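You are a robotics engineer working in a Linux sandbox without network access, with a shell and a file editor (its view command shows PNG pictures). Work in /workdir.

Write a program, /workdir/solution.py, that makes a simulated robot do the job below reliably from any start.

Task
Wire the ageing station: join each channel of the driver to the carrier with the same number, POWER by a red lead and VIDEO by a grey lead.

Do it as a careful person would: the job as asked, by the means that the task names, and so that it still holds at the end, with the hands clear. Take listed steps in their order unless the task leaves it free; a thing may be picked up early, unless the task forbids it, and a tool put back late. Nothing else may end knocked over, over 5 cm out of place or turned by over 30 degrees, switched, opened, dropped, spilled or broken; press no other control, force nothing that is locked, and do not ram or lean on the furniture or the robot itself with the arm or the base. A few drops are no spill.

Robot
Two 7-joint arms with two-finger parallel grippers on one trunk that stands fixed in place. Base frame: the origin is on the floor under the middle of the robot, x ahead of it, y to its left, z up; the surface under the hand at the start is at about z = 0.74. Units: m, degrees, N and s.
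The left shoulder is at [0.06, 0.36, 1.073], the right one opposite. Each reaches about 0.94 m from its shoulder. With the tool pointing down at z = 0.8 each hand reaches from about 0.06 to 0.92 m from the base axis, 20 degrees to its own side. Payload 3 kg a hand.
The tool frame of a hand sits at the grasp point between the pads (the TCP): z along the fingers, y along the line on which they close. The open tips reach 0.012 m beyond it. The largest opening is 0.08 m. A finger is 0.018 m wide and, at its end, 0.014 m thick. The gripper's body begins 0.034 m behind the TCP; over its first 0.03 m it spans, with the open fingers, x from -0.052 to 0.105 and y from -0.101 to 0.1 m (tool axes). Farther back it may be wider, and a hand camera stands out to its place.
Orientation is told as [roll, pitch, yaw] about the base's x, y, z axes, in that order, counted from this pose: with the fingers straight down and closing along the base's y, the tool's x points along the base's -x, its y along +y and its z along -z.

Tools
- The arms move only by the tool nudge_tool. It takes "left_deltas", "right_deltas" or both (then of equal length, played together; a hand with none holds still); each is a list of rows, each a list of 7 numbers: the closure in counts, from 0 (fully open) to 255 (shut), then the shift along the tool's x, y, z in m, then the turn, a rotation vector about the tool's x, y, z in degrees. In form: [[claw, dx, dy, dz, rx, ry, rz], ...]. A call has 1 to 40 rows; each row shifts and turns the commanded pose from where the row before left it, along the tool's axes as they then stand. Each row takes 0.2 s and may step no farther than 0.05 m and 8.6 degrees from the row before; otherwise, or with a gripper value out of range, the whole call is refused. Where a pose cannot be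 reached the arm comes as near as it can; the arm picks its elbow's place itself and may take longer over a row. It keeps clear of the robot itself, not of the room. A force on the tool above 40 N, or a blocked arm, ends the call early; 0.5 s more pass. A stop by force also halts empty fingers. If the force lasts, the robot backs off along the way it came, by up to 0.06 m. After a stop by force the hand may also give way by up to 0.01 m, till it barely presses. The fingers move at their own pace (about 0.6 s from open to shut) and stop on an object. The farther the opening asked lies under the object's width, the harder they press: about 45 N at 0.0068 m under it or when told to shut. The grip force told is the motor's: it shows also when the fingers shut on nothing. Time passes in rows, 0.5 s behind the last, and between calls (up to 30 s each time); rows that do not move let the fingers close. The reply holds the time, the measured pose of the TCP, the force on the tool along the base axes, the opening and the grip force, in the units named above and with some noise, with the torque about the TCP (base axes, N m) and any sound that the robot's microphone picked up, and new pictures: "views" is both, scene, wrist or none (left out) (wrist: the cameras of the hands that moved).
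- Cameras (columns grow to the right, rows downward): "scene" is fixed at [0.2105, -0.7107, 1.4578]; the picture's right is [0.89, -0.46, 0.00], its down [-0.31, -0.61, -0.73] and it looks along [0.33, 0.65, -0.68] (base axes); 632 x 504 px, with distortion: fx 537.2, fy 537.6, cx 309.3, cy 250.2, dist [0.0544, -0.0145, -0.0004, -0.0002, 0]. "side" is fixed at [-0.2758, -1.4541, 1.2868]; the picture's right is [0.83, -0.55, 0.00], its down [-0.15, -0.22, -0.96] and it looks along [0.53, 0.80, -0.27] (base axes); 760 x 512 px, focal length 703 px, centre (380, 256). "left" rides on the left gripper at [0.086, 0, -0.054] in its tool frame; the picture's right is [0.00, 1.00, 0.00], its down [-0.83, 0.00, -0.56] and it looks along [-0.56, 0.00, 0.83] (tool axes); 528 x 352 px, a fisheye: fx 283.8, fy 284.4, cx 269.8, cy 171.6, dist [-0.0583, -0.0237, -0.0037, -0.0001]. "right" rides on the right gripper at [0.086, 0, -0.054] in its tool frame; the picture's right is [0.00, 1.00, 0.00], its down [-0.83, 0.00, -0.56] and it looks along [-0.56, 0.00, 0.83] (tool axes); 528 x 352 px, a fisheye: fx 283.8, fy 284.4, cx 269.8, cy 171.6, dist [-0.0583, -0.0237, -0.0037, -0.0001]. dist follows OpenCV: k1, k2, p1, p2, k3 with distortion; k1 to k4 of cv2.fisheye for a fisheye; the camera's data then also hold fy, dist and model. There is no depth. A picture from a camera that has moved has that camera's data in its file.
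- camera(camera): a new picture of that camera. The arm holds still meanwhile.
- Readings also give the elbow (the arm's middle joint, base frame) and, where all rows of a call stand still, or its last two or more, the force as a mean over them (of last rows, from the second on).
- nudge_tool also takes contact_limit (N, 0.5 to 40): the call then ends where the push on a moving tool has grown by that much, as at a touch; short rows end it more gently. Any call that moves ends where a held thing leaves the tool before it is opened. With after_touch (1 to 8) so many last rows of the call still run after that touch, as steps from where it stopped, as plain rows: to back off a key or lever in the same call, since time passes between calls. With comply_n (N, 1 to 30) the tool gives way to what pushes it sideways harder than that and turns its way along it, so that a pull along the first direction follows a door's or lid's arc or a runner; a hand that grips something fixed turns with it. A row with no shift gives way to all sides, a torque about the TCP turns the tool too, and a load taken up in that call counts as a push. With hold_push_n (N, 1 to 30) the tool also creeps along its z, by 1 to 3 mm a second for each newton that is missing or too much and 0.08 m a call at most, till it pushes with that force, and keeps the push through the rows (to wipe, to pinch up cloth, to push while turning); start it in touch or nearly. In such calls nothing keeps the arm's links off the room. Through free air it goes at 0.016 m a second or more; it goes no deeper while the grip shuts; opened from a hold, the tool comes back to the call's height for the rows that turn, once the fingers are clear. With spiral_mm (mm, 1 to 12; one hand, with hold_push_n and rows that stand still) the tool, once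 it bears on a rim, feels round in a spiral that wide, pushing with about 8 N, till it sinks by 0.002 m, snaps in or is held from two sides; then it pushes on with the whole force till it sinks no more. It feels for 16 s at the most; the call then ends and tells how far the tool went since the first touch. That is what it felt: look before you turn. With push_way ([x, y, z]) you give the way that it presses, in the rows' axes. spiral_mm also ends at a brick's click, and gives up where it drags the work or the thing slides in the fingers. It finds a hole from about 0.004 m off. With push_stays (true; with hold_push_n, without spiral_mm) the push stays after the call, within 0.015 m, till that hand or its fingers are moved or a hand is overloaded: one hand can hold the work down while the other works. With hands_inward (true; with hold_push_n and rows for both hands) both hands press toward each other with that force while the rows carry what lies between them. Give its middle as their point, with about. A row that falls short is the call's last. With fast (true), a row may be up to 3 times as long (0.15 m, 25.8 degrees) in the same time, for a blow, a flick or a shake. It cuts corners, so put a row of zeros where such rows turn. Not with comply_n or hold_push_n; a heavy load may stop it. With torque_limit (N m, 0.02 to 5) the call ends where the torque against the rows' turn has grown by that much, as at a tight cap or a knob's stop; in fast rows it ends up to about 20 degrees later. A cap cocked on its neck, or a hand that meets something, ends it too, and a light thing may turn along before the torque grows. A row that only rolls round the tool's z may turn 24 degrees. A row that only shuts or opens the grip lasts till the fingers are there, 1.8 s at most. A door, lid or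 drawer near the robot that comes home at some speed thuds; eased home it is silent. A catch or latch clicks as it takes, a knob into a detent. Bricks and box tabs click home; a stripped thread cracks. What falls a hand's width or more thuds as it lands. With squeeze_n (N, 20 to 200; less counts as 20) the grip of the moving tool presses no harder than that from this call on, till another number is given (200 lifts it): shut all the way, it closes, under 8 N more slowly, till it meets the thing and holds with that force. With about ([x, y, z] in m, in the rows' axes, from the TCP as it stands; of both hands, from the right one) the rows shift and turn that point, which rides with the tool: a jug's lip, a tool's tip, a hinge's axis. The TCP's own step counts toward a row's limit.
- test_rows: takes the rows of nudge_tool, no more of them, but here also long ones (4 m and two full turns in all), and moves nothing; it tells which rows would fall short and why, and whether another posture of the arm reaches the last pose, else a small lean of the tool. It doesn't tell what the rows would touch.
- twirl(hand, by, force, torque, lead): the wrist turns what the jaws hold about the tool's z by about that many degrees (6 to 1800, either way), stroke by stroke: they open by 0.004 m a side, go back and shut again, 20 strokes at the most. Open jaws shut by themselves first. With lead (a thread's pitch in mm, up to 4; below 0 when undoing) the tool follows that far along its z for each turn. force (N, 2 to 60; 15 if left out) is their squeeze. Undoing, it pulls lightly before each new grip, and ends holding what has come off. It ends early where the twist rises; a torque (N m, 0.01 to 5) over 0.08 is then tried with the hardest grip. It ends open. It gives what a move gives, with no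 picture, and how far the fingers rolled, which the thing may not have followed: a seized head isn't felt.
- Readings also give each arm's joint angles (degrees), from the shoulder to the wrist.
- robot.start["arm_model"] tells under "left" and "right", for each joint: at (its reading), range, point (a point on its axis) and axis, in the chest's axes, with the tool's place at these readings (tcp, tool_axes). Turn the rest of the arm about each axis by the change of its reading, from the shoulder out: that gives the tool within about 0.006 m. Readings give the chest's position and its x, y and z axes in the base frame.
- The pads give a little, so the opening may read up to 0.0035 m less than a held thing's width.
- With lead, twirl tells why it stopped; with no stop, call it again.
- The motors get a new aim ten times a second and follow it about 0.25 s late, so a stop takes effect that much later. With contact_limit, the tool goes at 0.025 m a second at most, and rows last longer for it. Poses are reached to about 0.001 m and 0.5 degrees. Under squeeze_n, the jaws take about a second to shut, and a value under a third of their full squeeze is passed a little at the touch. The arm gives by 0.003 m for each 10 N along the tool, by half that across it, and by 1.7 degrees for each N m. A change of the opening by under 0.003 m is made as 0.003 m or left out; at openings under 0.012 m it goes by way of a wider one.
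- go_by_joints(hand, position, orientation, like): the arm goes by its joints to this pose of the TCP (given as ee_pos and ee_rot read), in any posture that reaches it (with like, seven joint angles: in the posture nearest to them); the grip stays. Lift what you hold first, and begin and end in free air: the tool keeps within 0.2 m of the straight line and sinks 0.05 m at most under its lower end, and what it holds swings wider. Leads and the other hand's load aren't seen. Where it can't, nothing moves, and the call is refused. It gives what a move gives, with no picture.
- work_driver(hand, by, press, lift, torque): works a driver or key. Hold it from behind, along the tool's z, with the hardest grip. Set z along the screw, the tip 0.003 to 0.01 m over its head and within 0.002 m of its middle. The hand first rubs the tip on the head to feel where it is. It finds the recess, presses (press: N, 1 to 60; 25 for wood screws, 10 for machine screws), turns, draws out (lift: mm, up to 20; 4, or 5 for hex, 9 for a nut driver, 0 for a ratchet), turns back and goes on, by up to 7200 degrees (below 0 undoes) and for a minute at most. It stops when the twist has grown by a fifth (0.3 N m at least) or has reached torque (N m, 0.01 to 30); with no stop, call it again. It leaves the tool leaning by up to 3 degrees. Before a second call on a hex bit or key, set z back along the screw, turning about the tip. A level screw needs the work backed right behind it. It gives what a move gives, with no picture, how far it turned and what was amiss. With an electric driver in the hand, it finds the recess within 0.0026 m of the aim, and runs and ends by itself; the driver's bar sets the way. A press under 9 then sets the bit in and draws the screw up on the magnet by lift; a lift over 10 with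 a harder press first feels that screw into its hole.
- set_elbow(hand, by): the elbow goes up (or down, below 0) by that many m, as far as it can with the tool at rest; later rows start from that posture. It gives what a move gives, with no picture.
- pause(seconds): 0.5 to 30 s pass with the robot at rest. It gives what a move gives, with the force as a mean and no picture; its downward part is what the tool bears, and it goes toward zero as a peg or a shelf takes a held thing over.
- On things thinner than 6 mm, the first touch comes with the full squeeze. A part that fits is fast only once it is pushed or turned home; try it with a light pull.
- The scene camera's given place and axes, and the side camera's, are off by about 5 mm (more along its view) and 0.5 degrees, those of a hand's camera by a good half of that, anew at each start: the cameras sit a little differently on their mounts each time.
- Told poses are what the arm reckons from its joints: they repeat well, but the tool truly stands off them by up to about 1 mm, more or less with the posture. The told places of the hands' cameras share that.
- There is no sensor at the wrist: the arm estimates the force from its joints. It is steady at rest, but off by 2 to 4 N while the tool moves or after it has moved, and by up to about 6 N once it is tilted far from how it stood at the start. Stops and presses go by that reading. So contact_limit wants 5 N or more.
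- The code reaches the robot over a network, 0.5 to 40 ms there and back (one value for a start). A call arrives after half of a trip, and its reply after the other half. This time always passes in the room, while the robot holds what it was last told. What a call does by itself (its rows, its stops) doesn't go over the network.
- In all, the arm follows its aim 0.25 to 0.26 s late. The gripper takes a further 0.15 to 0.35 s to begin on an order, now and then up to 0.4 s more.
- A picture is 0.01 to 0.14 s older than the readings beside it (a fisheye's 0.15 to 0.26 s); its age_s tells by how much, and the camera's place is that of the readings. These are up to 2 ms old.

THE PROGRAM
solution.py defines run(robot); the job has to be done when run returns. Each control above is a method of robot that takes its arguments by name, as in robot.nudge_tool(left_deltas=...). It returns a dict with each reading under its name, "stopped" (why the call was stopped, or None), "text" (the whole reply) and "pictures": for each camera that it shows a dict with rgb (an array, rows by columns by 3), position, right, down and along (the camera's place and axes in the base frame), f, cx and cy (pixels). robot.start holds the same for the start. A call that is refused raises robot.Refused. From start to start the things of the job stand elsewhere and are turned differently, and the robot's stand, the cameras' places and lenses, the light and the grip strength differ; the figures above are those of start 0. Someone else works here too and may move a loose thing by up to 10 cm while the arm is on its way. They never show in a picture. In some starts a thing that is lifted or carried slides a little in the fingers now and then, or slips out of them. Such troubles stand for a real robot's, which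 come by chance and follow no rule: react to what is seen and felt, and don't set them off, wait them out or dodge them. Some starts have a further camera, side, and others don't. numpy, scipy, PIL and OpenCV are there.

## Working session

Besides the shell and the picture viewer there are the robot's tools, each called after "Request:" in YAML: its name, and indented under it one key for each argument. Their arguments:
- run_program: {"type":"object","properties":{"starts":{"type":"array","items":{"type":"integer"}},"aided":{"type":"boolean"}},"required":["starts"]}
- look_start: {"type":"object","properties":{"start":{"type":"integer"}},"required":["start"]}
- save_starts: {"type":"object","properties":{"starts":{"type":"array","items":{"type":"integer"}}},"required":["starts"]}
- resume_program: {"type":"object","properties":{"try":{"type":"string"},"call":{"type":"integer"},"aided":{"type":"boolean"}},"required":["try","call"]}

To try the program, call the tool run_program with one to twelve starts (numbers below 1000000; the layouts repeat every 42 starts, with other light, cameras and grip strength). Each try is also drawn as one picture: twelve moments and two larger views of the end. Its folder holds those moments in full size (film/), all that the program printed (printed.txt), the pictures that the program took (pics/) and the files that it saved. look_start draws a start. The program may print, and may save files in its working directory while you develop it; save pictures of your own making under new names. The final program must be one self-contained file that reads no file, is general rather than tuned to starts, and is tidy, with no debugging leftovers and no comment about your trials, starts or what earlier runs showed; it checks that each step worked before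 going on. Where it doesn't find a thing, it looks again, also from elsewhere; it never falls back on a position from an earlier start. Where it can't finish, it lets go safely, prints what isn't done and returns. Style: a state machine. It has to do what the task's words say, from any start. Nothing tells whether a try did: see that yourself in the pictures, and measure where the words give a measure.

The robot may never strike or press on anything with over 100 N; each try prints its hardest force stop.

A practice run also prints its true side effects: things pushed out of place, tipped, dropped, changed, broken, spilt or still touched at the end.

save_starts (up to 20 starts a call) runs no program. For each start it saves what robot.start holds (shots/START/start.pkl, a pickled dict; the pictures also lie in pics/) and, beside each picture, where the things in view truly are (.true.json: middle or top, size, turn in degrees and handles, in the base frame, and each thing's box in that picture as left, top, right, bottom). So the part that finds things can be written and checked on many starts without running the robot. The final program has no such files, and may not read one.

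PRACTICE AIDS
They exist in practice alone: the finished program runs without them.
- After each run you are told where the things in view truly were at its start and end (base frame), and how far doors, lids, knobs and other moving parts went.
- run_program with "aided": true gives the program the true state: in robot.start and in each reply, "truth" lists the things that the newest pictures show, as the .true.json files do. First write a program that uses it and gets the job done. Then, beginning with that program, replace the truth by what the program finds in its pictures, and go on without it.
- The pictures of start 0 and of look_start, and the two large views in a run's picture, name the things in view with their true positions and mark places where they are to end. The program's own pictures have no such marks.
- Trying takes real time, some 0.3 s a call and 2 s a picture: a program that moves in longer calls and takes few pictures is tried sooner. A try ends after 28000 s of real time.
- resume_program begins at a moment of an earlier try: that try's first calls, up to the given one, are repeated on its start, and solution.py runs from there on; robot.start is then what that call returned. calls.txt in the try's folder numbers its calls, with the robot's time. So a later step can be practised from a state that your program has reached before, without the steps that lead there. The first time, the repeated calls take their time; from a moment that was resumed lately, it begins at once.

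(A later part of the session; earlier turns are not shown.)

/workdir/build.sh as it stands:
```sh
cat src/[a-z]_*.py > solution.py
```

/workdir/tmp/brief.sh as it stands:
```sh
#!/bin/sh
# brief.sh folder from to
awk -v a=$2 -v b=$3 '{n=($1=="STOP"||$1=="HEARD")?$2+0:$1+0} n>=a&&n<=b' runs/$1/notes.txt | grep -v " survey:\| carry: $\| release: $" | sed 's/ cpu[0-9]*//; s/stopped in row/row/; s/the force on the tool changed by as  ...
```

```bash
cd /workdir; cat src/b_view.py src/d_rig.py src/e_survey.py src/f_cord.py; sh build.sh; wc -l solution.py
```

```text
# ---------------------------------------------------------------- pictures

@functools.lru_cache(maxsize=4)
def fisheye_rays(shape, fx, fy, cx, cy, dist):
    """The unit ray of each pixel, in the camera's axes."""
    rows, columns = np.indices(shape)
    x, y = (columns - cx) / fx, (rows - cy) / fy
    radius = np.hypot(x, y) + 1e-9
    table = np.linspace(0, 1.3, 400)
    angle = np.interp(radius, table * np.polyval([*dist[::-1], 1], table ** 2), table)
    scale = np.sin(angle) / radius
    return np.stack([x * scale, y * scale, np.cos(angle)], -1).astype(np.float32)


def disc(radius):
    return cv2.getStructuringElement(cv2.MORPH_ELLIPSE, (2 * radius + 1, 2 * radius + 1))


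class View:
    """A hand camera's picture, with the camera's pose in the rig frame."""

    FIELD = 0.95

    def __init__(self, picture, hand):
        self.rgb = picture["rgb"].astype(np.float32)
        self.focal = np.array([picture["f"], picture["fy"]])
        self.centre = np.array([picture["cx"], picture["cy"]])
        self.dist = tuple(picture["dist"])
        self.told = np.eye(4)
        axes = np.transpose([picture["right"], picture["down"], picture["along"]])
        self.told[:3, :3] = Rotation.from_matrix(axes).as_matrix()
        self.told[:3, 3] = picture["position"]
        self.opening = hand.opening
        self.tool = hand.pose
        self.place(hand.frame, hand.mount)

    def place(self, frame, mount):
        self.pose = np.linalg.inv(frame) @ self.told @ mount
        self.position = self.pose[:3, 3]

    def project(self, points):
        """Column and row of each point; far outside the picture if the lens doesn't see it."""
        local = (np.asarray(points) - self.position) @ self.pose[:3, :3]
        radius = np.hypot(local[..., 0], local[..., 1]) + 1e-9
        angle = np.arctan2(radius, local[..., 2])
        scale = angle * np.polyval([*self.dist[::-1], 1], angle ** 2) / radius
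        pixels = local[..., :2] * scale[..., None] * self.focal + self.centre
        return np.where(angle[..., None] < self.FIELD, pixels, -1e3)

    @staticmethod
    def read(image, pixels):
        flat = pixels.reshape(-1, 2).astype(np.float32)
        block = np.resize(flat, (len(flat) // 1024 + 1, 1024, 2))
        values = cv2.remap(image, block, None, cv2.INTER_LINEAR)
        values = values.reshape(-1, *image.shape[2:])[:len(flat)]
        return values.reshape(pixels.shape[:-1] + image.shape[2:])

    def sample(self, image, points):
        return self.read(image, self.project(points))

    def shows(self, points):
        pixels = self.project(points)
        return np.all((pixels >= 0) & (pixels <= np.subtract(self.rgb.shape[1::-1], 1)))

    def rays(self):
        local = fisheye_rays(self.rgb.shape[:2], *self.focal, *self.centre, self.dist)
        return local @ self.pose[:3, :3].T.astype(np.float32)

    def covered_by(self, boxes, frame=np.eye(4), margin=0.002):
        """The pixels that look at any of these boxes, each given by two corners in a frame."""
        slopes = 1 / (np.moveaxis(self.rays @ np.float32(frame[:3, :3]), -1, 0).copy() + 1e-7)
        origin = apply(np.linalg.inv(frame), self.position)
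        covered = False
        for low, high in boxes:
            first = np.float32(low - origin - margin)[:, None, None] * slopes
            second = np.float32(high - origin + margin)[:, None, None] * slopes
            enter, leave = np.minimum(first, second).max(0), np.maximum(first, second).min(0)
            covered = covered | ((enter < leave) & (leave > 0))
        return covered

    def warmth(self):
        """About -0.45 on the green bench, 0 on grey and 0.45 on red."""
        smooth = cv2.GaussianBlur(self.rgb, (0, 0), 0.5)
        return (smooth[..., 0] - smooth[..., 1]) / (smooth[..., 0] + smooth[..., 1] + 2)


    def layers(self):
        """How surely each pixel shows a red lead, a grey lead and the bare bench, and whether it
        tells at all: the boxes, the gripper and the floor beyond the bench don't."""
        hidden = (self.covered_by(BOXES) | self.covered_by(gripper_boxes(self.opening), self.tool)
                  | (self.rays @ self.pose[:3, 2] < np.cos(self.FIELD)))
        red, solid = ramp(self.warmth, 0.05, 0.3), ramp(self.warmth, -0.27, -0.08)
        floor = cv2.morphologyEx(np.uint8((solid > 0.5) | hidden), cv2.MORPH_OPEN, disc(24))
        telling = ~hidden & ~cv2.dilate(floor & ~hidden, disc(2)).astype(bool)
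        bench_light = np.median(self.rgb[telling & (solid < 0.5), 0])
        solid = solid * ramp(self.rgb[..., 0], bench_light, 2 * bench_light)
        grey = np.minimum(solid, 1 - cv2.dilate(red, disc(2)))
        return np.float32(np.dstack([red, grey, 1 - solid, telling]) * telling[..., None])

    def soft_layers(self):
        return cv2.GaussianBlur(self.layers, (0, 0), 1.0)

# ---------------------------------------------------------------- finding the boxes

def top_pattern(x, y):
    """Where the tops of the boxes are red (POWER labels) and where they are blue."""
    red, blue = np.zeros(x.shape, bool), np.zeros(x.shape, bool)
    for socket in SOCKETS:
        if socket.colour == RED:
            red |= (abs(x - 0.009) < 0.005) & (abs(y - socket.y) < 0.014)
    for centre in CHANNEL_Y:
        blue |= (abs(x - 0.032) < 0.014) & (abs(y - centre) < 0.027) & (abs(y - centre) > 0.006)
    for centre in CARRIER_Y:
        top = (abs(x - 0.026) < 0.026) & (abs(y - centre) < CARRIER_HALF_WIDTH)
        blue |= top & ~((abs(x - 0.032) < 0.014) & (abs(y - centre) < 0.02)) & ~red
    return np.dstack([red, 0.6 * blue]).astype(np.float32)


def locate_rig(views):
    """The rig's pose in the frame of these views, and how well its pattern fits (up to 1)."""
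    cell = 0.002
    xs, ys = np.arange(0.4, 1.05, cell), np.arange(-0.75, 0.75, cell)
    points = grid(xs, ys, [BOX_HEIGHT])
    total, weight = 0, 1e-6
    for view in views:
        smooth = cv2.GaussianBlur(view.rgb, (0, 0), 0.8)
        blueness = smooth[..., 2] / (smooth[..., 1] + 4)
        layers = np.dstack([ramp(view.warmth, 0.06, 0.25), 0.6 * ramp(blueness, 1.05, 1.2),
                            np.ones_like(blueness)])
        nearness = np.linalg.norm(points - view.position, axis=-1, keepdims=True) ** -4
        seen = view.sample(layers, points) * nearness
        total, weight = total + seen[..., :2], weight + seen[..., 2:]
    top = (total / weight).astype(np.float32)
    offsets = grid(np.arange(-45, 46) * cell, np.arange(-190, 191) * cell, [0])
    best = (0, None)
    for yaw in np.arange(-8, 8.1, 0.5):
        local = apply(pose(yaw=-yaw), offsets)
        pattern = cv2.GaussianBlur(top_pattern(local[..., 0], local[..., 1]), (0, 0), 1)
        fit = cv2.matchTemplate(top, pattern, cv2.TM_CCOEFF_NORMED)
        _, score, _, (column, row) = cv2.minMaxLoc(fit)
        if score > best[0]:
            best = (score, pose((xs[row + 45], ys[column + 190], 0), yaw))
    return best[1], best[0]


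HOLE_CELL = 0.0002


@functools.lru_cache(maxsize=2)
def hole_pattern(colour):
    reach = 32 if colour == RED else 46
    z, y = np.mgrid[-34:35, -reach:reach + 1] * HOLE_CELL
    hole = np.hypot(y, z) < 0.0035 if colour == RED else (abs(y) < 0.007) & (abs(z) < 0.0048)
    return cv2.GaussianBlur(1 - hole.astype(np.float32), (0, 0), 1.5)


def find_hole(view, colour, expected, search):
    """Where the socket's dark opening shows on the plane of the front, or None."""
    pattern = hole_pattern(colour)
    margin = round(search / HOLE_CELL)
    up, across = ((np.arange(n + 2 * margin) - n // 2 - margin) * HOLE_CELL for n in pattern.shape)
    points = expected + grid([0], across, up).swapaxes(0, 1)
    sight = expected - view.position
    if sight[0] < 0.55 * np.linalg.norm(sight) or not view.shows(points):
        return None
    fit = cv2.matchTemplate(view.sample(view.rgb, points).mean(-1), pattern, cv2.TM_CCOEFF_NORMED)
    row, column = np.unravel_index(fit.argmax(), fit.shape)
    if fit.max() < 0.72 or not (0 < row < 2 * margin and 0 < column < 2 * margin):
        return None
    peak = [index - margin + (a - c) / (2 * (a - 2 * b + c) - 1e-9) for index, (a, b, c) in
            ((column, fit[row, column - 1:column + 2]), (row, fit[row - 1:row + 2, column]))]
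    return expected + np.array([0, *peak]) * HOLE_CELL


def calibrate(hand, views):
    """Fit the camera's mount, the rig frame and the carriers' places to the sockets in the views.
    Tells how many sockets agree with the fit."""
    first_frame = hand.frame
    spread = np.array([0.003] * 3 + [0.3] * 3 + [0.01] * 3 + [2.0] + [0.0015] * 8)

    def adopt(values):
        values = values * spread
        hand.mount = pose(values[:3], *values[3:6])
        hand.frame = first_frame @ pose(values[6:9], values[9])
        hand.carrier_offsets[:, :2] = values[10:].reshape(4, 2)
        for view in views:
            view.place(hand.frame, hand.mount)

    def errors(values):
        adopt(values)
        misses = [view.project(hand.socket_position(socket)) - pixel for view, socket, pixel in seen]
        return np.concatenate([*misses, 0.4 * values])

    values = np.zeros(len(spread))
    for search in (0.014, 0.004):
        adopt(values)
        holes = [(view, socket, find_hole(view, socket.colour, hand.socket_position(socket), search))
                 for view in views for socket in SOCKETS]
        seen = [(view, socket, view.project(hole)) for view, socket, hole in holes if hole is not None]
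        values = optimize.least_squares(errors, values, loss="soft_l1", f_scale=0.7).x
    misses = errors(values)[:2 * len(seen)].reshape(-1, 2)
    return int((np.linalg.norm(misses, axis=1) < 1.5).sum())



# ---------------------------------------------------------------- finding plugs and cords

SEEMS_HIGHER = {RED: 0.0008, GREY: 0.0017}


def miss_distance(origins, rays, centre, half):
    """How far each ray passes from a box; below 0 where it goes through. Coordinates come first."""
    one, two = [1, 2, 0], [2, 0, 1]
    offset = origins - np.reshape(centre, (3, 1))
    moment = offset[one] * rays[two] - offset[two] * rays[one]
    width = abs(rays[one]) * half[two, None] + abs(rays[two]) * half[one, None]
    return ((abs(moment) - width) / np.sqrt(1.0001 - rays ** 2)).max(0)


@dataclass(eq=False)
class Plug:
    colour: str
    pose: np.ndarray
    match: float = 0.0
    socket: Socket = None
    cord: tuple = None

    @classmethod
    def seated_in(cls, socket):
        return cls(socket.colour, pose((SEATED_X, socket.y, SOCKET_HEIGHT)), socket=socket)

    def settled(self):
        """The same plug, flat on the bench if it is seen to be nearly so. The shade under a plug
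        makes it seem a little higher than it is."""
        _, pitch, _ = angles(self.pose)
        height = BODY_HALF[self.colour][2]
        z = self.position[2] - SEEMS_HIGHER[self.colour]
        flat = z < height + 0.002 and abs(pitch + 1.5) < 5
        place = (*self.position[:2], height if flat else z)
        return Plug(self.colour, pose(place, self.heading, 0 if flat else pitch + 1.5), self.match)

    @property
    def position(self):
        return self.pose[:3, 3]

    @property
    def heading(self):
        return np.degrees(np.arctan2(self.pose[1, 0], self.pose[0, 0]))

    @property
    def parts(self):
        """Middle and half size of the body, the boot, the root of the cord and the tip."""
        body, tip = BODY_HALF[self.colour], TIP_HALF[self.colour]
        return [((0, 0, 0), body), ((-0.019, 0, 0), np.array([0.005, 0.003, 0.003])),
                ((-0.028, 0, 0), np.array([0.004, 0.0017, 0.0017])), ((body[0] + tip[0], 0, 0), tip)]

    def misses(self, origins, rays):
        """For each part, how far each ray passes from it."""
        axes = self.pose[:3, :3].T
        local = axes @ np.atleast_2d(origins - self.position).T, axes @ rays.T
        return np.array([miss_distance(*local, *part) for part in self.parts])

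    def pixels(self, view, margin):
        """The flat indices of the pixels that look at the plug or within a margin of it."""
        rays, sight = view.rays.reshape(-1, 3), self.position - view.position
        near = np.flatnonzero(rays @ np.float32(sight) > np.sqrt(max(sight @ sight - 0.038 ** 2, 0)))
        return near[self.misses(view.position, rays[near]).min(0) < margin]


@functools.lru_cache(maxsize=None)
def body_pattern(colour, heading):
    """Weights that sum to 1 over a plug's body and to -0.6 over a ring around it."""
    steps = np.arange(-22, 23) * CELL
    local = abs(apply(pose(yaw=-heading), grid(steps, steps, [0]))[..., :2])
    outside = (local - BODY_HALF[colour][:2]).max(-1)
    body, ring = ramp(outside, 0.0005, -0.0005), ramp(abs(outside - 0.003), 0.0025, 0.0015)
    return np.float32(body / body.sum() - 0.6 * ring / ring.sum())


def occupancy(views, points, without=None):
    """How surely each point lies in something red, and in something grey: two views must show
    that colour there and none the bench. What the plug `without` explains counts only a little."""
    shown, clear = 0, 0
    for view in views:
        layers = view.layers.copy()
        if without:
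            layers.reshape(-1, 4)[without.pixels(view, 0.002), COLOURS.index(without.colour)] *= 0.3
        sample = view.sample(layers, points)
        shown, clear = shown + sample[..., :2], np.maximum(clear, sample[..., 2:3])
    return np.clip(np.minimum(shown - 1, 1 - clear), 0, 1)


def fit_plug(views, guess, others=()):
    """The plug whose outline best explains all the views, starting from a guess."""
    own = COLOURS.index(guess.colour)
    rows = []
    for view in views:
        near = guess.pixels(view, 0.006)
        layers, rays = view.layers.reshape(-1, 4)[near], view.rays.reshape(-1, 3)[near]
        other = cv2.dilate(view.layers[..., 1 - own], disc(2)).ravel()[near]
        pixel = np.linalg.norm(guess.position - view.position) / view.focal[0]
        table = np.column_stack([np.tile([*view.position, pixel], (len(near), 1)), rays, layers[:, own]])
        usable = (layers[:, 3] > 0) & (other < 0.4)
        for plug in others:
            usable &= (plug.misses(view.position, rays).min(0) > 0.001) | (layers[:, own] < 0.5)
        rows.append(table[usable])
    table = np.vstack(rows)
    origins, pixel, rays, seen = table[:, :3], table[:, 3], table[:, 4:7], table[:, 7]
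    spread = np.array([0.004, 0.004, 0.003, 10, 6, 5, 0.3])

    def outline(values):
        *shift, yaw, pitch, roll, swell = values * spread
        plug = Plug(guess.colour, guess.pose @ pose(shift, yaw, pitch, roll))
        cover = ramp(plug.misses(origins, rays) / pixel - swell, 1.2, -1.2)
        plastic, metal = cover[:3].max(0), cover[3] * (guess.colour == GREY)
        return plug, np.clip(seen, np.maximum(plastic, metal / 2), np.maximum(plastic, metal)), cover[0]

    def errors(values):
        return np.append(outline(values)[1] - seen, values)

    plug, model, body = outline(optimize.least_squares(errors, 0 * spread, max_nfev=12, ftol=1e-3).x)
    lacking, extra = np.maximum(model - seen, 0).sum(), np.maximum(seen - model, 0).sum()
    plug.match = (body.sum() - 2 * lacking - 0.3 * extra) / (body.sum() + 20)
    plug.match -= 0.06 * trace_cord(views, plug, 0.03, 30)[1][0]
    return plug


def match_in(view, plug):
    """The share of the plug's outline in which this view shows a lead."""
    _, _, bench, telling = view.layers.reshape(-1, 4)[plug.pixels(view, 0)].sum(0)
    return 1 - bench / (telling + 1)


def guess_plugs(colour, solid, points):
    """Rough poses of the plugs in a grid of occupancy. Each round erases what it has found, so that
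    the next one sees the plugs that touch those."""
    columns = np.minimum(solid[..., :-2], solid[..., 2:])
    footprint = columns.max(-1)
    headings = np.arange(0, 180, 10)
    guesses = []
    for _ in range(3):
        fits = np.array([cv2.filter2D(footprint, -1, body_pattern(colour, heading))
                         for heading in headings])
        best = fits.max(0)
        for row, column in np.argwhere((best > 0.45) & (best == cv2.dilate(best, disc(20)))):
            if footprint[row, column] < 0.3:
                continue
            filled = columns[row, column]
            place = points[row, column, 1 + np.argmax(filled >= 0.8 * filled.max())]
            guesses.append(Plug(colour, pose(place, headings[fits[:, row, column].argmax()])))
            local = apply(np.linalg.inv(guesses[-1].pose), points[:, :, 0])
            footprint[np.all(abs(local[..., :2]) < BODY_HALF[colour][:2] + (0.006, 0.001), -1)] = 0
    return guesses


def find_plugs(views, low, high):
    """The loose plugs between two values of y."""
    points = grid(np.arange(-0.32, 0.14, CELL), np.arange(low - 0.03, high + 0.03, CELL),
                  np.arange(0.003, 0.025, 0.003))
    solid = occupancy(views, points)
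    plugs = [guess for index, colour in enumerate(COLOURS)
             for guess in guess_plugs(colour, solid[..., index], points)]
    for index, guess in enumerate(plugs):
        close = neighbours(guess, plugs)
        fits = [fit_plug(views, Plug(guess.colour, guess.pose @ pose(yaw=flip)), close) for flip in (0, 180)]
        plugs[index] = max(fits, key=lambda plug: plug.match)
    for _ in range(2):
        plugs = [plug for plug in plugs if plug.match > 0.25]
        for index, plug in enumerate(plugs):
            if neighbours(plug, plugs):
                plugs[index] = fit_plug(views, plug, neighbours(plug, plugs))
    return [plug for plug in plugs if plug.match > 0.35 and low < plug.position[1] < high]


def neighbours(plug, plugs):
    return [other for other in plugs if other is not plug and other.colour == plug.colour
            and np.linalg.norm(other.position - plug.position) < 0.038]


CORD_STEP = 0.005


def cord_misfit(views, colour, points):
    """0 where all views put a cord of this colour, 1 where one of them denies it."""
    red, grey, bench, telling = np.moveaxis([view.sample(view.soft_layers, points) for view in views], -1, 0)
    own = (red if colour == RED else grey).sum(0)
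    doubt = 0.45 * ramp(own, 2, 0) + 0.55 * ramp(own - 0.4 * telling.sum(0), 0, -1)
    return np.maximum(bench.max(0), doubt)


def trace_cord(views, plug, length=CORD_LENGTH / 2, beam=400):
    """The likeliest courses of a plug's cord: their points and their costs, from the best on."""
    turns = np.radians(grid([-22, -13, -6, 0, 6, 13, 22], [-9, 0, 9]).reshape(-1, 2))
    paths = apply(plug.pose, [[(-BOOT_END, 0, 0)]])
    courses = np.array([[np.radians(plug.heading + 180), np.arcsin(-plug.pose[2, 0])]])
    costs = np.zeros(1)
    for _ in range(round(length / CORD_STEP)):
        parents = np.repeat(np.arange(len(costs)), len(turns))
        courses = (courses[:, None] + turns).reshape(-1, 2)
        costs = (costs[:, None] + (turns ** 2) @ (2.0, 4.0)).ravel()
        yaw, climb = courses.T
        way = np.column_stack([np.cos(yaw) * np.cos(climb), np.sin(yaw) * np.cos(climb), np.sin(climb)])
        ends = paths[parents, -1] + CORD_STEP * way
        landed = ends[:, 2] < CORD_RADIUS
        ends[landed, 2], courses[landed, 1] = CORD_RADIUS, 0
        costs += cord_misfit(views, plug.colour, ends) + 3 * ends[:, 2]
        order = np.argsort(costs)
        cells = np.round(np.column_stack([ends / (0.003, 0.003, 0.004), courses / (0.17, 0.3)]))
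        kept = order[np.sort(np.unique(cells[order] @ 300.0 ** np.arange(5), return_index=True)[1])[:beam]]
        paths = np.concatenate([paths[parents[kept]], ends[kept, None]], axis=1)
        courses, costs = courses[kept], costs[kept]
    return paths, costs


def join_cost(first, second):
    """How badly two traced halves make one cord; near 0 if they do."""
    (paths_a, costs_a), (paths_b, costs_b) = first, second
    ways_a, ways_b = ((paths[:, -1] - paths[:, -2]) / CORD_STEP for paths in (paths_a, paths_b))
    gap = paths_b[None, :, -1] - paths_a[:, None, -1]
    along = np.sum(gap * ways_a[:, None], -1)
    across = np.linalg.norm(gap - along[..., None] * ways_a[:, None], axis=-1)
    bend = np.linalg.norm(ways_a[:, None] + ways_b, axis=-1)
    detour = (costs_a - costs_a[0])[:, None] + costs_b - costs_b[0]
    return np.min(detour + across / 0.004 + abs(along) / 0.008 + 2 * bend)


def pair_up(ends, cost):
    """The cheapest way to join these ends two by two: its cost, and the pairs."""
    if len(ends) < 2:
        return 15.0 * len(ends), []
    first, *rest = ends
    total, pairs = pair_up(rest, cost)
    best = total + 15.0, pairs
    for other in rest:
        if cost(first, other) < 30:
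            total, pairs = pair_up([end for end in rest if end is not other], cost)
            if total + cost(first, other) < best[0]:
                best = total + cost(first, other), [(first, other), *pairs]
    return best
1362 solution.py
```

Request:
run_program:
  starts: [0,1,2,3,4,5,7,11]

```text
start 0: the program ran to its end; ended at 1383 s after 893 calls; force stops 2, the hardest at 40 N; side effects: none; picture: runs/014_start0/film.png
truly, at the start (base frame, m): red lead middle [0.506, 0.325, 0.743]; red plug middle [0.612, 0.319, 0.746], turned -106.0 degrees; red plug middle [0.599, 0.275, 0.746], turned -106.0 degrees; red lead middle [0.413, 0.1, 0.743]; red plug middle [0.517, 0.081, 0.746], turned -113.0 degrees; red plug middle [0.499, 0.039, 0.746], turned -113.0 degrees; red lead middle [0.445, -0.173, 0.743]; red plug middle [0.528, -0.106, 0.746], turned -64.0 degrees; red plug middle [0.548, -0.148, 0.746], turned -63.0 degrees; red lead middle [0.438, -0.372, 0.744]; red plug middle [0.523, -0.303, 0.746], turned -58.0 degrees; red plug middle [0.533, -0.342, 0.746], turned -59.0 degrees; grey lead middle [0.489, 0.156, 0.743]; grey plug middle [0.596, 0.171, 0.746], turned -95.0 degrees; grey plug middle [0.593, 0.125, 0.746], turned -95.0 degrees; grey lead middle [0.485, -0.056, 0.743]
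truly, at the end (base frame, m): red lead middle [0.506, 0.325, 0.743]; red plug middle [0.612, 0.319, 0.746], turned -106.0 degrees; red plug middle [0.599, 0.275, 0.746], turned -106.0 degrees; red lead middle [0.543, 0.145, 0.761]; red plug middle [0.628, 0.254, 0.776], turned -89.0 degrees; red plug middle [0.628, 0.035, 0.776], turned -91.0 degrees; red lead middle [0.537, -0.147, 0.757]; red plug middle [0.628, -0.085, 0.776], turned -89.0 degrees; red plug middle [0.594, -0.107, 0.752], turned -24.0 degrees; red lead middle [0.548, -0.223, 0.778]; red plug middle [0.627, -0.145, 0.776], turned -90.0 degrees; red plug middle [0.628, -0.349, 0.776], turned -92.0 degrees; grey lead middle [0.541, 0.11, 0.758]; grey plug middle [0.63, 0.21, 0.776], turned -90.0 degrees; grey plug middle [0.63, 0.005, 0.776], turned -91.0 degrees; grey lead middle [0.532, 0.023, 0.759]
Not done: no plug in driver channel 2 POWER.
Not done: no plug in carrier 2 POWER.
Not done: no plug in carrier 3 POWER.
Not done: no plug in driver channel 4 VIDEO.
Not done: no plug in carrier 4 VIDEO.
seated 11 {'overview': 4, 'pick': 16, 'carry': 11, 'pull_free': 8, 'let_go': 13, 'feel': 1}

start 1: the program ran to its end; ended at 1081 s after 768 calls; force stops 1, the hardest at 40 N; side effects: none; picture: runs/014_start1/film.png
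truly, at the start (base frame, m): red lead middle [0.536, 0.269, 0.743]; red plug middle [0.619, 0.335, 0.746], turned -64.0 degrees; red plug middle [0.639, 0.293, 0.746], turned -64.0 degrees; red lead middle [0.522, 0.055, 0.743]; red plug middle [0.619, 0.098, 0.746], turned -79.0 degrees; red plug middle [0.628, 0.053, 0.746], turned -78.0 degrees; red lead middle [0.516, -0.077, 0.743]; red plug middle [0.621, -0.095, 0.746], turned -113.0 degrees; red plug middle [0.603, -0.138, 0.746], turned -113.0 degrees; red lead middle [0.472, -0.31, 0.743]; red plug middle [0.577, -0.298, 0.746], turned -96.0 degrees; red plug middle [0.572, -0.344, 0.746], turned -96.0 degrees; grey lead middle [0.525, 0.131, 0.743]; grey plug middle [0.597, 0.211, 0.746], turned -55.0 degrees; grey plug middle [0.624, 0.173, 0.746], turned -55.0 degrees; grey lead middle [0.48, 0.011, 0.744]
truly, at the end (base frame, m): red lead middle [0.593, 0.144, 0.763]; red plug middle [0.678, 0.254, 0.775], turned -90.0 degrees; red plug middle [0.678, 0.035, 0.776], turned -91.0 degrees; red lead middle [0.584, 0.057, 0.758]; red plug middle [0.677, 0.143, 0.775], turned -89.0 degrees; red plug middle [0.678, -0.026, 0.776], turned -87.0 degrees; red lead middle [0.583, -0.162, 0.759]; red plug middle [0.678, -0.085, 0.776], turned -89.0 degrees; red plug middle [0.678, -0.24, 0.776], turned -90.0 degrees; red lead middle [0.59, -0.247, 0.762]; red plug middle [0.677, -0.145, 0.776], turned -91.0 degrees; red plug middle [0.679, -0.35, 0.776], turned -91.0 degrees; grey lead middle [0.59, 0.107, 0.762]; grey plug middle [0.68, 0.21, 0.776], turned -90.0 degrees; grey plug middle [0.68, 0.005, 0.776], turned -89.0 degrees; grey lead middle [0.584, 0.015, 0.759]
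seated 16 {'overview': 3, 'pick': 16, 'carry': 16, 'feel': 3}

start 2: the program ran to its end; ended at 995 s after 704 calls; force stops 0; side effects: none; picture: runs/014_start2/film.png
truly, at the start (base frame, m): red lead middle [0.524, 0.139, 0.743]; red plug middle [0.612, 0.195, 0.746], turned -75.0 degrees; red plug middle [0.631, 0.153, 0.746], turned -70.0 degrees; red lead middle [0.458, 0.018, 0.743]; red plug middle [0.56, -0.009, 0.746], turned -118.0 degrees; red plug middle [0.539, -0.05, 0.746], turned -118.0 degrees; red lead middle [0.48, -0.22, 0.743]; red plug middle [0.578, -0.18, 0.746], turned -81.0 degrees; red plug middle [0.586, -0.225, 0.746], turned -81.0 degrees; red lead middle [0.449, -0.449, 0.743]; red plug middle [0.539, -0.394, 0.746], turned -71.0 degrees; red plug middle [0.554, -0.437, 0.746], turned -71.0 degrees; grey lead middle [0.49, 0.119, 0.744]; grey plug middle [0.597, 0.112, 0.746], turned -109.0 degrees; grey plug middle [0.585, 0.065, 0.746], turned -104.0 degrees; grey lead middle [0.532, -0.088, 0.743]
truly, at the end (base frame, m): red lead middle [0.593, 0.045, 0.765]; red plug middle [0.678, 0.154, 0.777], turned -90.0 degrees; red plug middle [0.679, -0.065, 0.776], turned -91.0 degrees; red lead middle [0.585, -0.038, 0.758]; red plug middle [0.677, 0.044, 0.776], turned -89.0 degrees; red plug middle [0.678, -0.126, 0.776], turned -87.0 degrees; red lead middle [0.585, -0.269, 0.76]; red plug middle [0.678, -0.185, 0.776], turned -91.0 degrees; red plug middle [0.678, -0.34, 0.776], turned -89.0 degrees; red lead middle [0.59, -0.346, 0.762]; red plug middle [0.678, -0.245, 0.776], turned -91.0 degrees; red plug middle [0.679, -0.45, 0.776], turned -91.0 degrees; grey lead middle [0.59, 0.006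, 0.762]; grey plug middle [0.68, 0.11, 0.776], turned -90.0 degrees; grey plug middle [0.68, -0.096, 0.776], turned -88.0 degrees; grey lead middle [0.583, -0.082, 0.759]
seated 16 {'overview': 1, 'pick': 16, 'carry': 16, 'feel': 3}

start 3: the program ran to its end; ended at 1480 s after 970 calls; force stops 0; side effects: none; picture: runs/014_start3/film.png
truly, at the start (base frame, m): red lead middle [0.6, 0.155, 0.743]; red plug middle [0.678, 0.228, 0.746], turned -59.0 degrees; red plug middle [0.7, 0.187, 0.746], turned -59.0 degrees; red lead middle [0.569, 0.022, 0.743]; red plug middle [0.672, -0.002, 0.746], turned -117.0 degrees; red plug middle [0.652, -0.043, 0.746], turned -116.0 degrees; red lead middle [0.56, -0.252, 0.743]; red plug middle [0.655, -0.205, 0.746], turned -76.0 degrees; red plug middle [0.666, -0.249, 0.746], turned -76.0 degrees; red lead middle [0.562, -0.424, 0.743]; red plug middle [0.665, -0.397, 0.746], turned -88.0 degrees; red plug middle [0.666, -0.443, 0.746], turned -88.0 degrees; grey lead middle [0.524, 0.09, 0.744]; grey plug middle [0.63, 0.074, 0.746], turned -108.0 degrees; grey plug middle [0.622, 0.057, 0.746], turned -97.0 degrees; grey lead middle [0.567, -0.079, 0.743]
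truly, at the end (base frame, m): red lead middle [0.642, 0.044, 0.764]; red plug middle [0.727, 0.154, 0.776], turned -90.0 degrees; red plug middle [0.729, -0.065, 0.776], turned -90.0 degrees; red lead middle [0.635, -0.041, 0.759]; red plug middle [0.728, 0.044, 0.776], turned -89.0 degrees; red plug middle [0.728, -0.126, 0.776], turned -88.0 degrees; red lead middle [0.642, -0.295, 0.762]; red plug middle [0.728, -0.186, 0.776], turned -87.0 degrees; red plug middle [0.725, -0.34, 0.776], turned -89.0 degrees; red lead middle [0.639, -0.348, 0.765]; red plug middle [0.728, -0.244, 0.776], turned -92.0 degrees; red plug middle [0.728, -0.449, 0.775], turned -92.0 degrees; grey lead middle [0.64, 0.007, 0.762]; grey plug middle [0.73, 0.11, 0.776], turned -89.0 degrees; grey plug middle [0.73, -0.095, 0.776], turned -89.0 degrees; grey lead middle [0.633, -0.082, 0.759]
seated 16 {'overview': 3, 'pick': 19, 'carry': 16, 'feel': 5, 'let_go': 9, 'pull_free': 6}

start 4: the program ran to its end; ended at 1227 s after 809 calls; force stops 0; side effects: none; picture: runs/014_start4/film.png
truly, at the start (base frame, m): red lead middle [0.588, 0.172, 0.743]; red plug middle [0.664, 0.246, 0.746], turned -58.0 degrees; red plug middle [0.688, 0.207, 0.746], turned -60.0 degrees; red lead middle [0.556, 0.011, 0.743]; red plug middle [0.66, 0.032, 0.746], turned -92.0 degrees; red plug middle [0.659, -0.014, 0.746], turned -92.0 degrees; red lead middle [0.535, -0.129, 0.743]; red plug middle [0.641, -0.134, 0.746], turned -105.0 degrees; red plug middle [0.629, -0.178, 0.746], turned -105.0 degrees; red lead middle [0.467, -0.313, 0.743]; red plug middle [0.573, -0.318, 0.746], turned -106.0 degrees; red plug middle [0.561, -0.362, 0.746], turned -106.0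 degrees; grey lead middle [0.508, 0.1, 0.744]; grey plug middle [0.609, 0.138, 0.746], turned -82.0 degrees; grey plug middle [0.615, 0.093, 0.746], turned -82.0 degrees; grey lead middle [0.556, -0.062, 0.743]
truly, at the end (base frame, m): red lead middle [0.643, 0.095, 0.763]; red plug middle [0.728, 0.204, 0.776], turned -90.0 degrees; red plug middle [0.729, -0.015, 0.776], turned -91.0 degrees; red lead middle [0.635, 0.007, 0.758]; red plug middle [0.728, 0.094, 0.776], turned -90.0 degrees; red plug middle [0.729, -0.075, 0.776], turned -89.0 degrees; red lead middle [0.632, -0.213, 0.758]; red plug middle [0.728, -0.136, 0.775], turned -87.0 degrees; red plug middle [0.727, -0.29, 0.776], turned -90.0 degrees; red lead middle [0.64, -0.296, 0.763]; red plug middle [0.728, -0.194, 0.776], turned -92.0 degrees; red plug middle [0.727, -0.4, 0.776], turned -91.0 degrees; grey lead middle [0.64, 0.057, 0.761]; grey plug middle [0.729, 0.16, 0.776], turned -89.0 degrees; grey plug middle [0.73, -0.045, 0.776], turned -89.0 degrees; grey lead middle [0.635, -0.035, 0.76]
seated 16 {'overview': 1, 'pick': 20, 'carry': 18, 'let_go': 4, 'put_down': 2, 'feel': 4, 'withdraw': 1}

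start 5: the program ran to its end; ended at 1372 s after 925 calls; force stops 0; side effects: none; picture: runs/014_start5/film.png
truly, at the start (base frame, m): red lead middle [0.336, 0.264, 0.74]; red plug middle [0.43, 0.314, 0.746], turned -74.0 degrees; red plug middle [0.442, 0.27, 0.746], turned -74.0 degrees; red lead middle [0.419, 0.078, 0.745]; red plug middle [0.514, 0.124, 0.746], turned -77.0 degrees; red plug middle [0.525, 0.084, 0.746], turned -75.0 degrees; red lead middle [0.412, -0.087, 0.743]; red plug middle [0.502, -0.031, 0.746], turned -71.0 degrees; red plug middle [0.517, -0.075, 0.746], turned -71.0 degrees; red lead middle [0.415, -0.263, 0.743]; red plug middle [0.513, -0.223, 0.746], turned -81.0 degrees; red plug middle [0.521, -0.268, 0.746], turned -81.0 degrees; grey lead middle [0.491, 0.114, 0.743]; grey plug middle [0.572, 0.184, 0.746], turned -64.0 degrees; grey plug middle [0.595, 0.144, 0.746], turned -61.0 degrees; grey lead middle [0.492, 0.045, 0.743]
truly, at the end (base frame, m): red lead middle [0.542, 0.194, 0.762]; red plug middle [0.627, 0.304, 0.776], turned -89.0 degrees; red plug middle [0.628, 0.085, 0.776], turned -90.0 degrees; red lead middle [0.54, 0.1, 0.756]; red plug middle [0.628, 0.194, 0.775], turned -89.0 degrees; red plug middle [0.628, 0.024, 0.776], turned -88.0 degrees; red lead middle [0.531, -0.113, 0.762]; red plug middle [0.629, -0.036, 0.776], turned -88.0 degrees; red plug middle [0.627, -0.19, 0.776], turned -91.0 degrees; red lead middle [0.541, -0.187, 0.762]; red plug middle [0.628, -0.094, 0.776], turned -93.0 degrees; red plug middle [0.628, -0.299, 0.776], turned -92.0 degrees; grey lead middle [0.541, 0.155, 0.761]; grey plug middle [0.63, 0.26, 0.776], turned -90.0 degrees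; grey plug middle [0.63, 0.054, 0.776], turned -88.0 degrees; grey lead middle [0.533, 0.063, 0.759]
seated 16 {'overview': 5, 'pick': 18, 'carry': 16, 'let_go': 4, 'feel': 3, 'pull_free': 2}

start 7: the program ran to its end; ended at 1005 s after 692 calls; force stops 0; side effects: none; picture: runs/014_start7/film.png
truly, at the start (base frame, m): red lead middle [0.648, 0.389, 0.743]; red plug middle [0.752, 0.37, 0.746], turned -113.0 degrees; red plug middle [0.734, 0.328, 0.746], turned -113.0 degrees; red lead middle [0.637, 0.153, 0.748]; red plug middle [0.741, 0.145, 0.746], turned -107.0 degrees; red plug middle [0.728, 0.101, 0.746], turned -107.0 degrees; red lead middle [0.587, -0.134, 0.743]; red plug middle [0.653, -0.05, 0.746], turned -51.0 degrees; red plug middle [0.681, -0.086, 0.746], turned -50.0 degrees; red lead middle [0.583, -0.276, 0.743]; red plug middle [0.684, -0.253, 0.746], turned -84.0 degrees; red plug middle [0.689, -0.299, 0.746], turned -84.0 degrees; grey lead middle [0.527, 0.156, 0.743]; grey plug middle [0.611, 0.224, 0.746], turned -63.0 degrees; grey plug middle [0.631, 0.183, 0.746], turned -63.0 degrees; grey lead middle [0.601, 0.047, 0.743]
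truly, at the end (base frame, m): red lead middle [0.692, 0.195, 0.766]; red plug middle [0.778, 0.304, 0.777], turned -90.0 degrees; red plug middle [0.778, 0.085, 0.776], turned -91.0 degrees; red lead middle [0.684, 0.106, 0.761]; red plug middle [0.778, 0.193, 0.776], turned -88.0 degrees; red plug middle [0.778, 0.024, 0.776], turned -88.0 degrees; red lead middle [0.683, -0.111, 0.759]; red plug middle [0.779, -0.035, 0.776], turned -90.0 degrees; red plug middle [0.778, -0.19, 0.776], turned -92.0 degrees; red lead middle [0.691, -0.193, 0.762]; red plug middle [0.778, -0.094, 0.776], turned -93.0 degrees; red plug middle [0.779, -0.3, 0.776], turned -91.0 degrees; grey lead middle [0.69, 0.157, 0.763]; grey plug middle [0.78, 0.26, 0.776], turned -89.0 degrees; grey plug middle [0.78, 0.055, 0.776], turned -89.0 degrees; grey lead middle [0.683, 0.073, 0.759]
seated 16 {'overview': 1, 'pick': 16, 'carry': 16, 'feel': 5}

start 11: the program ran to its end; ended at 1135 s after 754 calls; force stops 0; side effects: none; picture: runs/014_start11/film.png
truly, at the start (base frame, m): red lead middle [0.471, 0.132, 0.743]; red plug middle [0.562, 0.186, 0.746], turned -72.0 degrees; red plug middle [0.577, 0.143, 0.746], turned -72.0 degrees; red lead middle [0.504, -0.054, 0.758]; red plug middle [0.608, -0.031, 0.748], turned -113.0 degrees; red plug middle [0.604, -0.075, 0.746], turned -174.0 degrees; red lead middle [0.558, -0.225, 0.743]; red plug middle [0.652, -0.187, 0.746], turned -72.0 degrees; red plug middle [0.666, -0.23, 0.746], turned -72.0 degrees; red lead middle [0.449, -0.267, 0.741]; red plug middle [0.555, -0.264, 0.746], turned -101.0 degrees; red plug middle [0.546, -0.309, 0.746], turned -101.0 degrees; grey lead middle [0.491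, 0.01, 0.743]; grey plug middle [0.581, 0.071, 0.746], turned -67.0 degrees; grey plug middle [0.596, 0.03, 0.746], turned -71.0 degrees; grey lead middle [0.577, -0.059, 0.743]
truly, at the end (base frame, m): red lead middle [0.642, 0.044, 0.767]; red plug middle [0.729, 0.154, 0.776], turned -90.0 degrees; red plug middle [0.728, -0.065, 0.776], turned -90.0 degrees; red lead middle [0.637, -0.036, 0.761]; red plug middle [0.727, 0.044, 0.776], turned -89.0 degrees; red plug middle [0.728, -0.126, 0.776], turned -28.0 degrees; red lead middle [0.633, -0.258, 0.761]; red plug middle [0.728, -0.186, 0.776], turned -86.0 degrees; red plug middle [0.729, -0.34, 0.776], turned -90.0 degrees; red lead middle [0.641, -0.346, 0.76]; red plug middle [0.728, -0.245, 0.776], turned -91.0 degrees; red plug middle [0.727, -0.449, 0.776], turned -92.0 degrees; grey lead middle [0.64, 0.006, 0.766]; grey plug middle [0.73, 0.11, 0.776], turned -90.0 degrees; grey plug middle [0.73, -0.096, 0.776], turned -88.0 degrees; grey lead middle [0.633, -0.078, 0.759]
seated 16 {'overview': 1, 'pick': 18, 'carry': 16, 'let_go': 3, 'feel': 3, 'pull_free': 1}
```

```bash
cd /workdir; grep -n "" runs/014_start0/notes.txt | wc -l; sh tmp/brief.sh 014_start0 380 900 200 | cut -c1-200 | head -120
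```

```text
239
384-383 t554 choose: left r(-221,151,6.9 y104 p0 r0 m0.77) -> C1r
393-395 t575 approach: r(-221,151,6.4 y103 p-2 r-4 m0.80) grasp (-220.7,149.1,14.0 y103.8 p0.0 r0.0) o22 c0.0 s0
396-402 t584 pick:  w11.1 held (2.4,0.0,-8.2 y0.0 p-0.1 r0.0)
406-408 t602 line_up: -10.4:1 -5.6:1 -3.4:1 off [ 0.7 -0.7]
409-415 t607 push: -1.6:1 0.4:3 1.2:5 2.8:7 3.8:11 4.7:14 8.1:11 off [-0.1  0.2] SNAP
419-419 t616 rise: 
420-420 t619 choose: right r(-109,-272,6.6 y30 p0 r0 m0.75) -> C4r
430-432 t636 approach: r(-109,-272,6.6 y30 p-2 r-5 m0.80) grasp (-111.6,-273.3,14.0 y30.7 p0.0 r0.0) o22 c0.0 s0
433-439 t644 pick:  w11.1 held (2.6,0.0,-8.0 y0.0 p-0.0 r0.0)
443-445 t656 line_up: -10.6:-0 -6.0:0 -3.9:1 off [-0.2  0.6]
446-453 t661 push: -1.5:1 -0.8:4 0.9:5 1.7:6 2.9:8 4.2:12 6.0:13 7.6:12 off [ 1.3 -2. ] SNAP
457-457 t670 rise: 
458-457 t670 choose: right r(-120,-233,6.6 y31 p-1 r0 m0.78) -> D4r
467-497 t715 overview: 9+7 r(-30,389,6.7 y-15 p-1 r-3 m0.72) r(-43,344,6.7 y-16 p-1 r4 m0.68) g(-64,63,8.0 y15 p-3 r6 m0.53) g(-52,19,7.8 y15 p-2 r-1 m0.56) r(-114,-36,7.0 y25 p-2 r-6 m0.73) r(-87,-41
508-510 t747 approach: r(-120,-233,6.8 y32 p-1 r-4 m0.79) grasp (-125.7,-236.4,14.0 y32.4 p0.0 r0.0) o22 c0.6 s-0
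511-517 t756 pick:  w11.1 held (6.4,0.0,-7.5 y0.0 p0.1 r0.0)
521-523 t771 line_up: -10.5:1 -6.1:1 -2.8:1 off [0.7 0.2]
524-530 t776 push: -1.4:1 0.2:4 1.4:6 2.8:9 3.4:13 4.2:16 7.6:12 off [0.5 0.1] SNAP
534-534 t785 rise: 
535-566 t820 overview: 8+8 r(-31,388,7.0 y-16 p-1 r-2 m0.71) r(-43,344,6.8 y-16 p-1 r4 m0.68) g(-64,63,7.9 y15 p-3 r5 m0.53) g(-52,19,7.9 y15 p-2 r0 m0.55) r(-114,-36,7.1 y25 p-2 r-6 m0.73) r(-87,-41,
567-567 t835 choose: right g(-52,19,7.9 y15 p-2 r0 m0.55) -> D2g
578-580 t854 approach: g(-52,18,7.7 y15 p-2 r-3 m0.74) grasp (-54.2,18.4,14.0 y15.1 p0.0 r0.0) o26 c0.0 s-0
581-587 t863 pick:  w15.1 held (2.3,0.0,-8.0 y0.0 p0.3 r0.0)
591-593 t871 line_up: -10.7:3 -5.6:-0 -3.8:1 off [ 0.7 -0.5]
594-603 t878 push: -1.7:2 0.5:2 1.6:6 2.5:8 5.3:7 5.7:10 6.3:13 6.7:16 7.7:20 11.9:14 off [0.5 0.1] SNAP
607-607 t887 rise: 
608-608 t891 choose: left g(-64,63,7.4 y16 p-2 r3 m0.68) -> C2g
618-620 t908 approach: g(-65,63,7.8 y13 p-2 r-1 m0.74) grasp (-70.9,62.5,14.0 y13.5 p0.0 r0.0) o21 c2.6 s-19
621-627 t918 pick:  w15.1 held (6.1,0.0,-8.3 y0.0 p0.1 r0.0)
631-633 t931 line_up: -10.2:1 -6.2:2 -3.5:2 off [ 0.3 -0.4]
634-637 t934 push: -1.2:2 -0.7:8 -0.7:12 -0.7:19 off [0.7 0.6]
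     STOP 641 row 2: it sank and bears again, or is held from two sides; the commanded pose is now the measured one
638-641 t940 feel: -0.5:3 6.1:2 off [1.8 1.9]
642-646 t944 push: 6.0:9 6.0:12 7.0:17 7.7:20 10.3:18 off [1.7 1.7] SNAP
650-650 t953 rise: 
651-651 t956 choose: right r(-115,-36,6.5 y25 p-1 r-5 m0.79) -> D3r
661-663 t973 approach: r(-114,-36,7.5 y25 p-3 r1 m0.80) grasp (-123.0,-40.1,14.0 y25.9 p0.0 r0.0) o17 c5.1 s18
664-670 t983 pick:  w11.1 held (8.9,0.0,-8.2 y0.0 p0.0 r0.0)
674-676 t995 line_up: -9.9:1 -6.7:2 -3.3:2 off [-0.   0.1]
677-683 t1000 push: -1.7:2 0.5:3 1.8:5 3.5:7 4.4:9 6.6:10 8.6:9 off [-0.9  1.3] SNAP
687-687 t1009 rise: 
688-687 t1009 choose: right r(-86,-41,7.5 y45 p6 r-10 m0.77) -> C3r
697-699 t1026 approach: r(-84,-40,6.7 y54 p3 r-6 m0.77) grasp (-87.9,-41.2,13.9 y46.9 p0.0 r0.0) o25 c4.1 s41
     STOP 703 row 3: LIMIT 40 N 
700-703 t1036 pick:  w25.1 FAILED at (-88.2,-40.8,23.6 y46.9 p0.0 r0.0)
704-703 t1036 let_go: 
704-704 t1043 rise: 
714-716 t1058 approach: r(-72,-56,7.4 y44 p8 r-4 m0.75) grasp (-77.8,-61.8,17.5 y44.3 p-7.0 r0.0) o22 c4.3 s-43
     STOP 719 row 20: contact
717-719 t1067 pick:  w21.3 FAILED at (-71.3,-68.6,26.2 y44.0 p-7.0 r-0.2)
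720-719 t1067 let_go: 
     STOP 720 row 6: contact
     STOP 722 row 3: contact
     STOP 723 row 3: contact
     STOP 724 row 3: contact
     STOP 726 row 3: contact
720-729 t1087 rise: 
740-742 t1106 approach: r(-85,-29,8.7 y60 p7 r-5 m0.68) grasp (-89.4,-34.5,15.9 y60.3 p0.0 r-3.0) o22 c3.2 s17
     STOP 746 row 4: contact
743-746 t1115 pick:  w22.4 FAILED at (-88.1,-34.3,22.6 y60.1 p0.1 r-2.9)
747-746 t1115 let_go: 
747-747 t1122 rise: 
757-759 t1140 approach: r(-74,-42,9.9 y54 p4 r-8 m0.68) grasp (-77.4,-42.5,18.6 y54.8 p0.0 r0.0) o22 c3.0 s26
     STOP 763 row 4: contact
760-763 t1148 pick:  w21.9 FAILED at (-77.2,-41.2,23.9 y54.9 p0.2 r-0.3)
764-763 t1148 let_go: 
764-764 t1155 rise: 
775-777 t1174 approach: r(-58,-53,9.3 y47 p8 r0 m0.59) no grasp
778-783 t1186 pull_free: r(-58,-53,9.3 y47 p8 r0 m0.59) grasp (-78.2,-74.6,23.6 y53.0 p0.0 r0.0) o16 c2.3 s-21 w0.0
784-784 t1187 let_go: 
     STOP 785 row 5: contact
785-788 t1198 rise: 
799-801 t1214 approach: r(-69,-34,9.3 y57 p5 r-6 m0.67) no grasp
     STOP 808 row 7: contact
802-808 t1228 pull_free: r(-69,-34,9.3 y57 p5 r-6 m0.67) grasp (-109.5,-90.0,22.6 y38.2 p0.0 r0.0) o16 c5.3 s-27 w3.0
809-809 t1229 let_go: 
810-810 t1235 rise: 
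820-822 t1254 approach: r(-67,-46,12.4 y66 p2 r19 m0.56) grasp (-70.2,-47.3,22.6 y58.8 p0.0 r0.0) o25 c4.4 s26
823-827 t1264 pick:  w0.0 FAILED at (-67.2,-49.0,23.7 y58.9 p-0.4 r-0.1)
     STOP 828 row 1: LIMIT 40 N 
828-828 t1265 let_go: 
829-829 t1271 rise: 
839-841 t1287 approach: r(-52,-53,12.0 y59 p3 r-21 m0.61) no grasp
     STOP 848 row 6: contact
842-848 t1300 pull_free: r(-52,-53,12.0 y59 p3 r-21 m0.61) grasp (-79.4,-94.5,24.7 y50.4 p0.0 r0.0) o16 c3.6 s-16 w3.2
849-849 t1301 let_go: 
850-850 t1308 rise: 
860-862 t1323 approach: r(-49,-54,9.6 y61 p4 r-14 m0.63) no grasp
     STOP 869 row 5: contact
863-869 t1336 pull_free: r(-49,-54,9.6 y61 p4 r-14 m0.63) grasp (-74.3,-95.2,23.6 y45.4 p0.0 r0.0) o16 c2.6 s-18 w3.5
870-870 t1338 let_go: 
871-871 t1344 rise: 
882-884 t1360 approach: r(-38,-62,11.1 y42 p13 r-20 m0.63) no grasp
885-890 t1372 pull_free: r(-38,-62,11.1 y42 p13 r-20 m0.63) grasp (-64.7,-89.7,27.9 y54.3 p0.0 r0.0) o16 c1.7 s-18 w0.0
891-891 t1373 let_go: 
892-892 t1380 rise: 
893-893 t1383 finish: 
```

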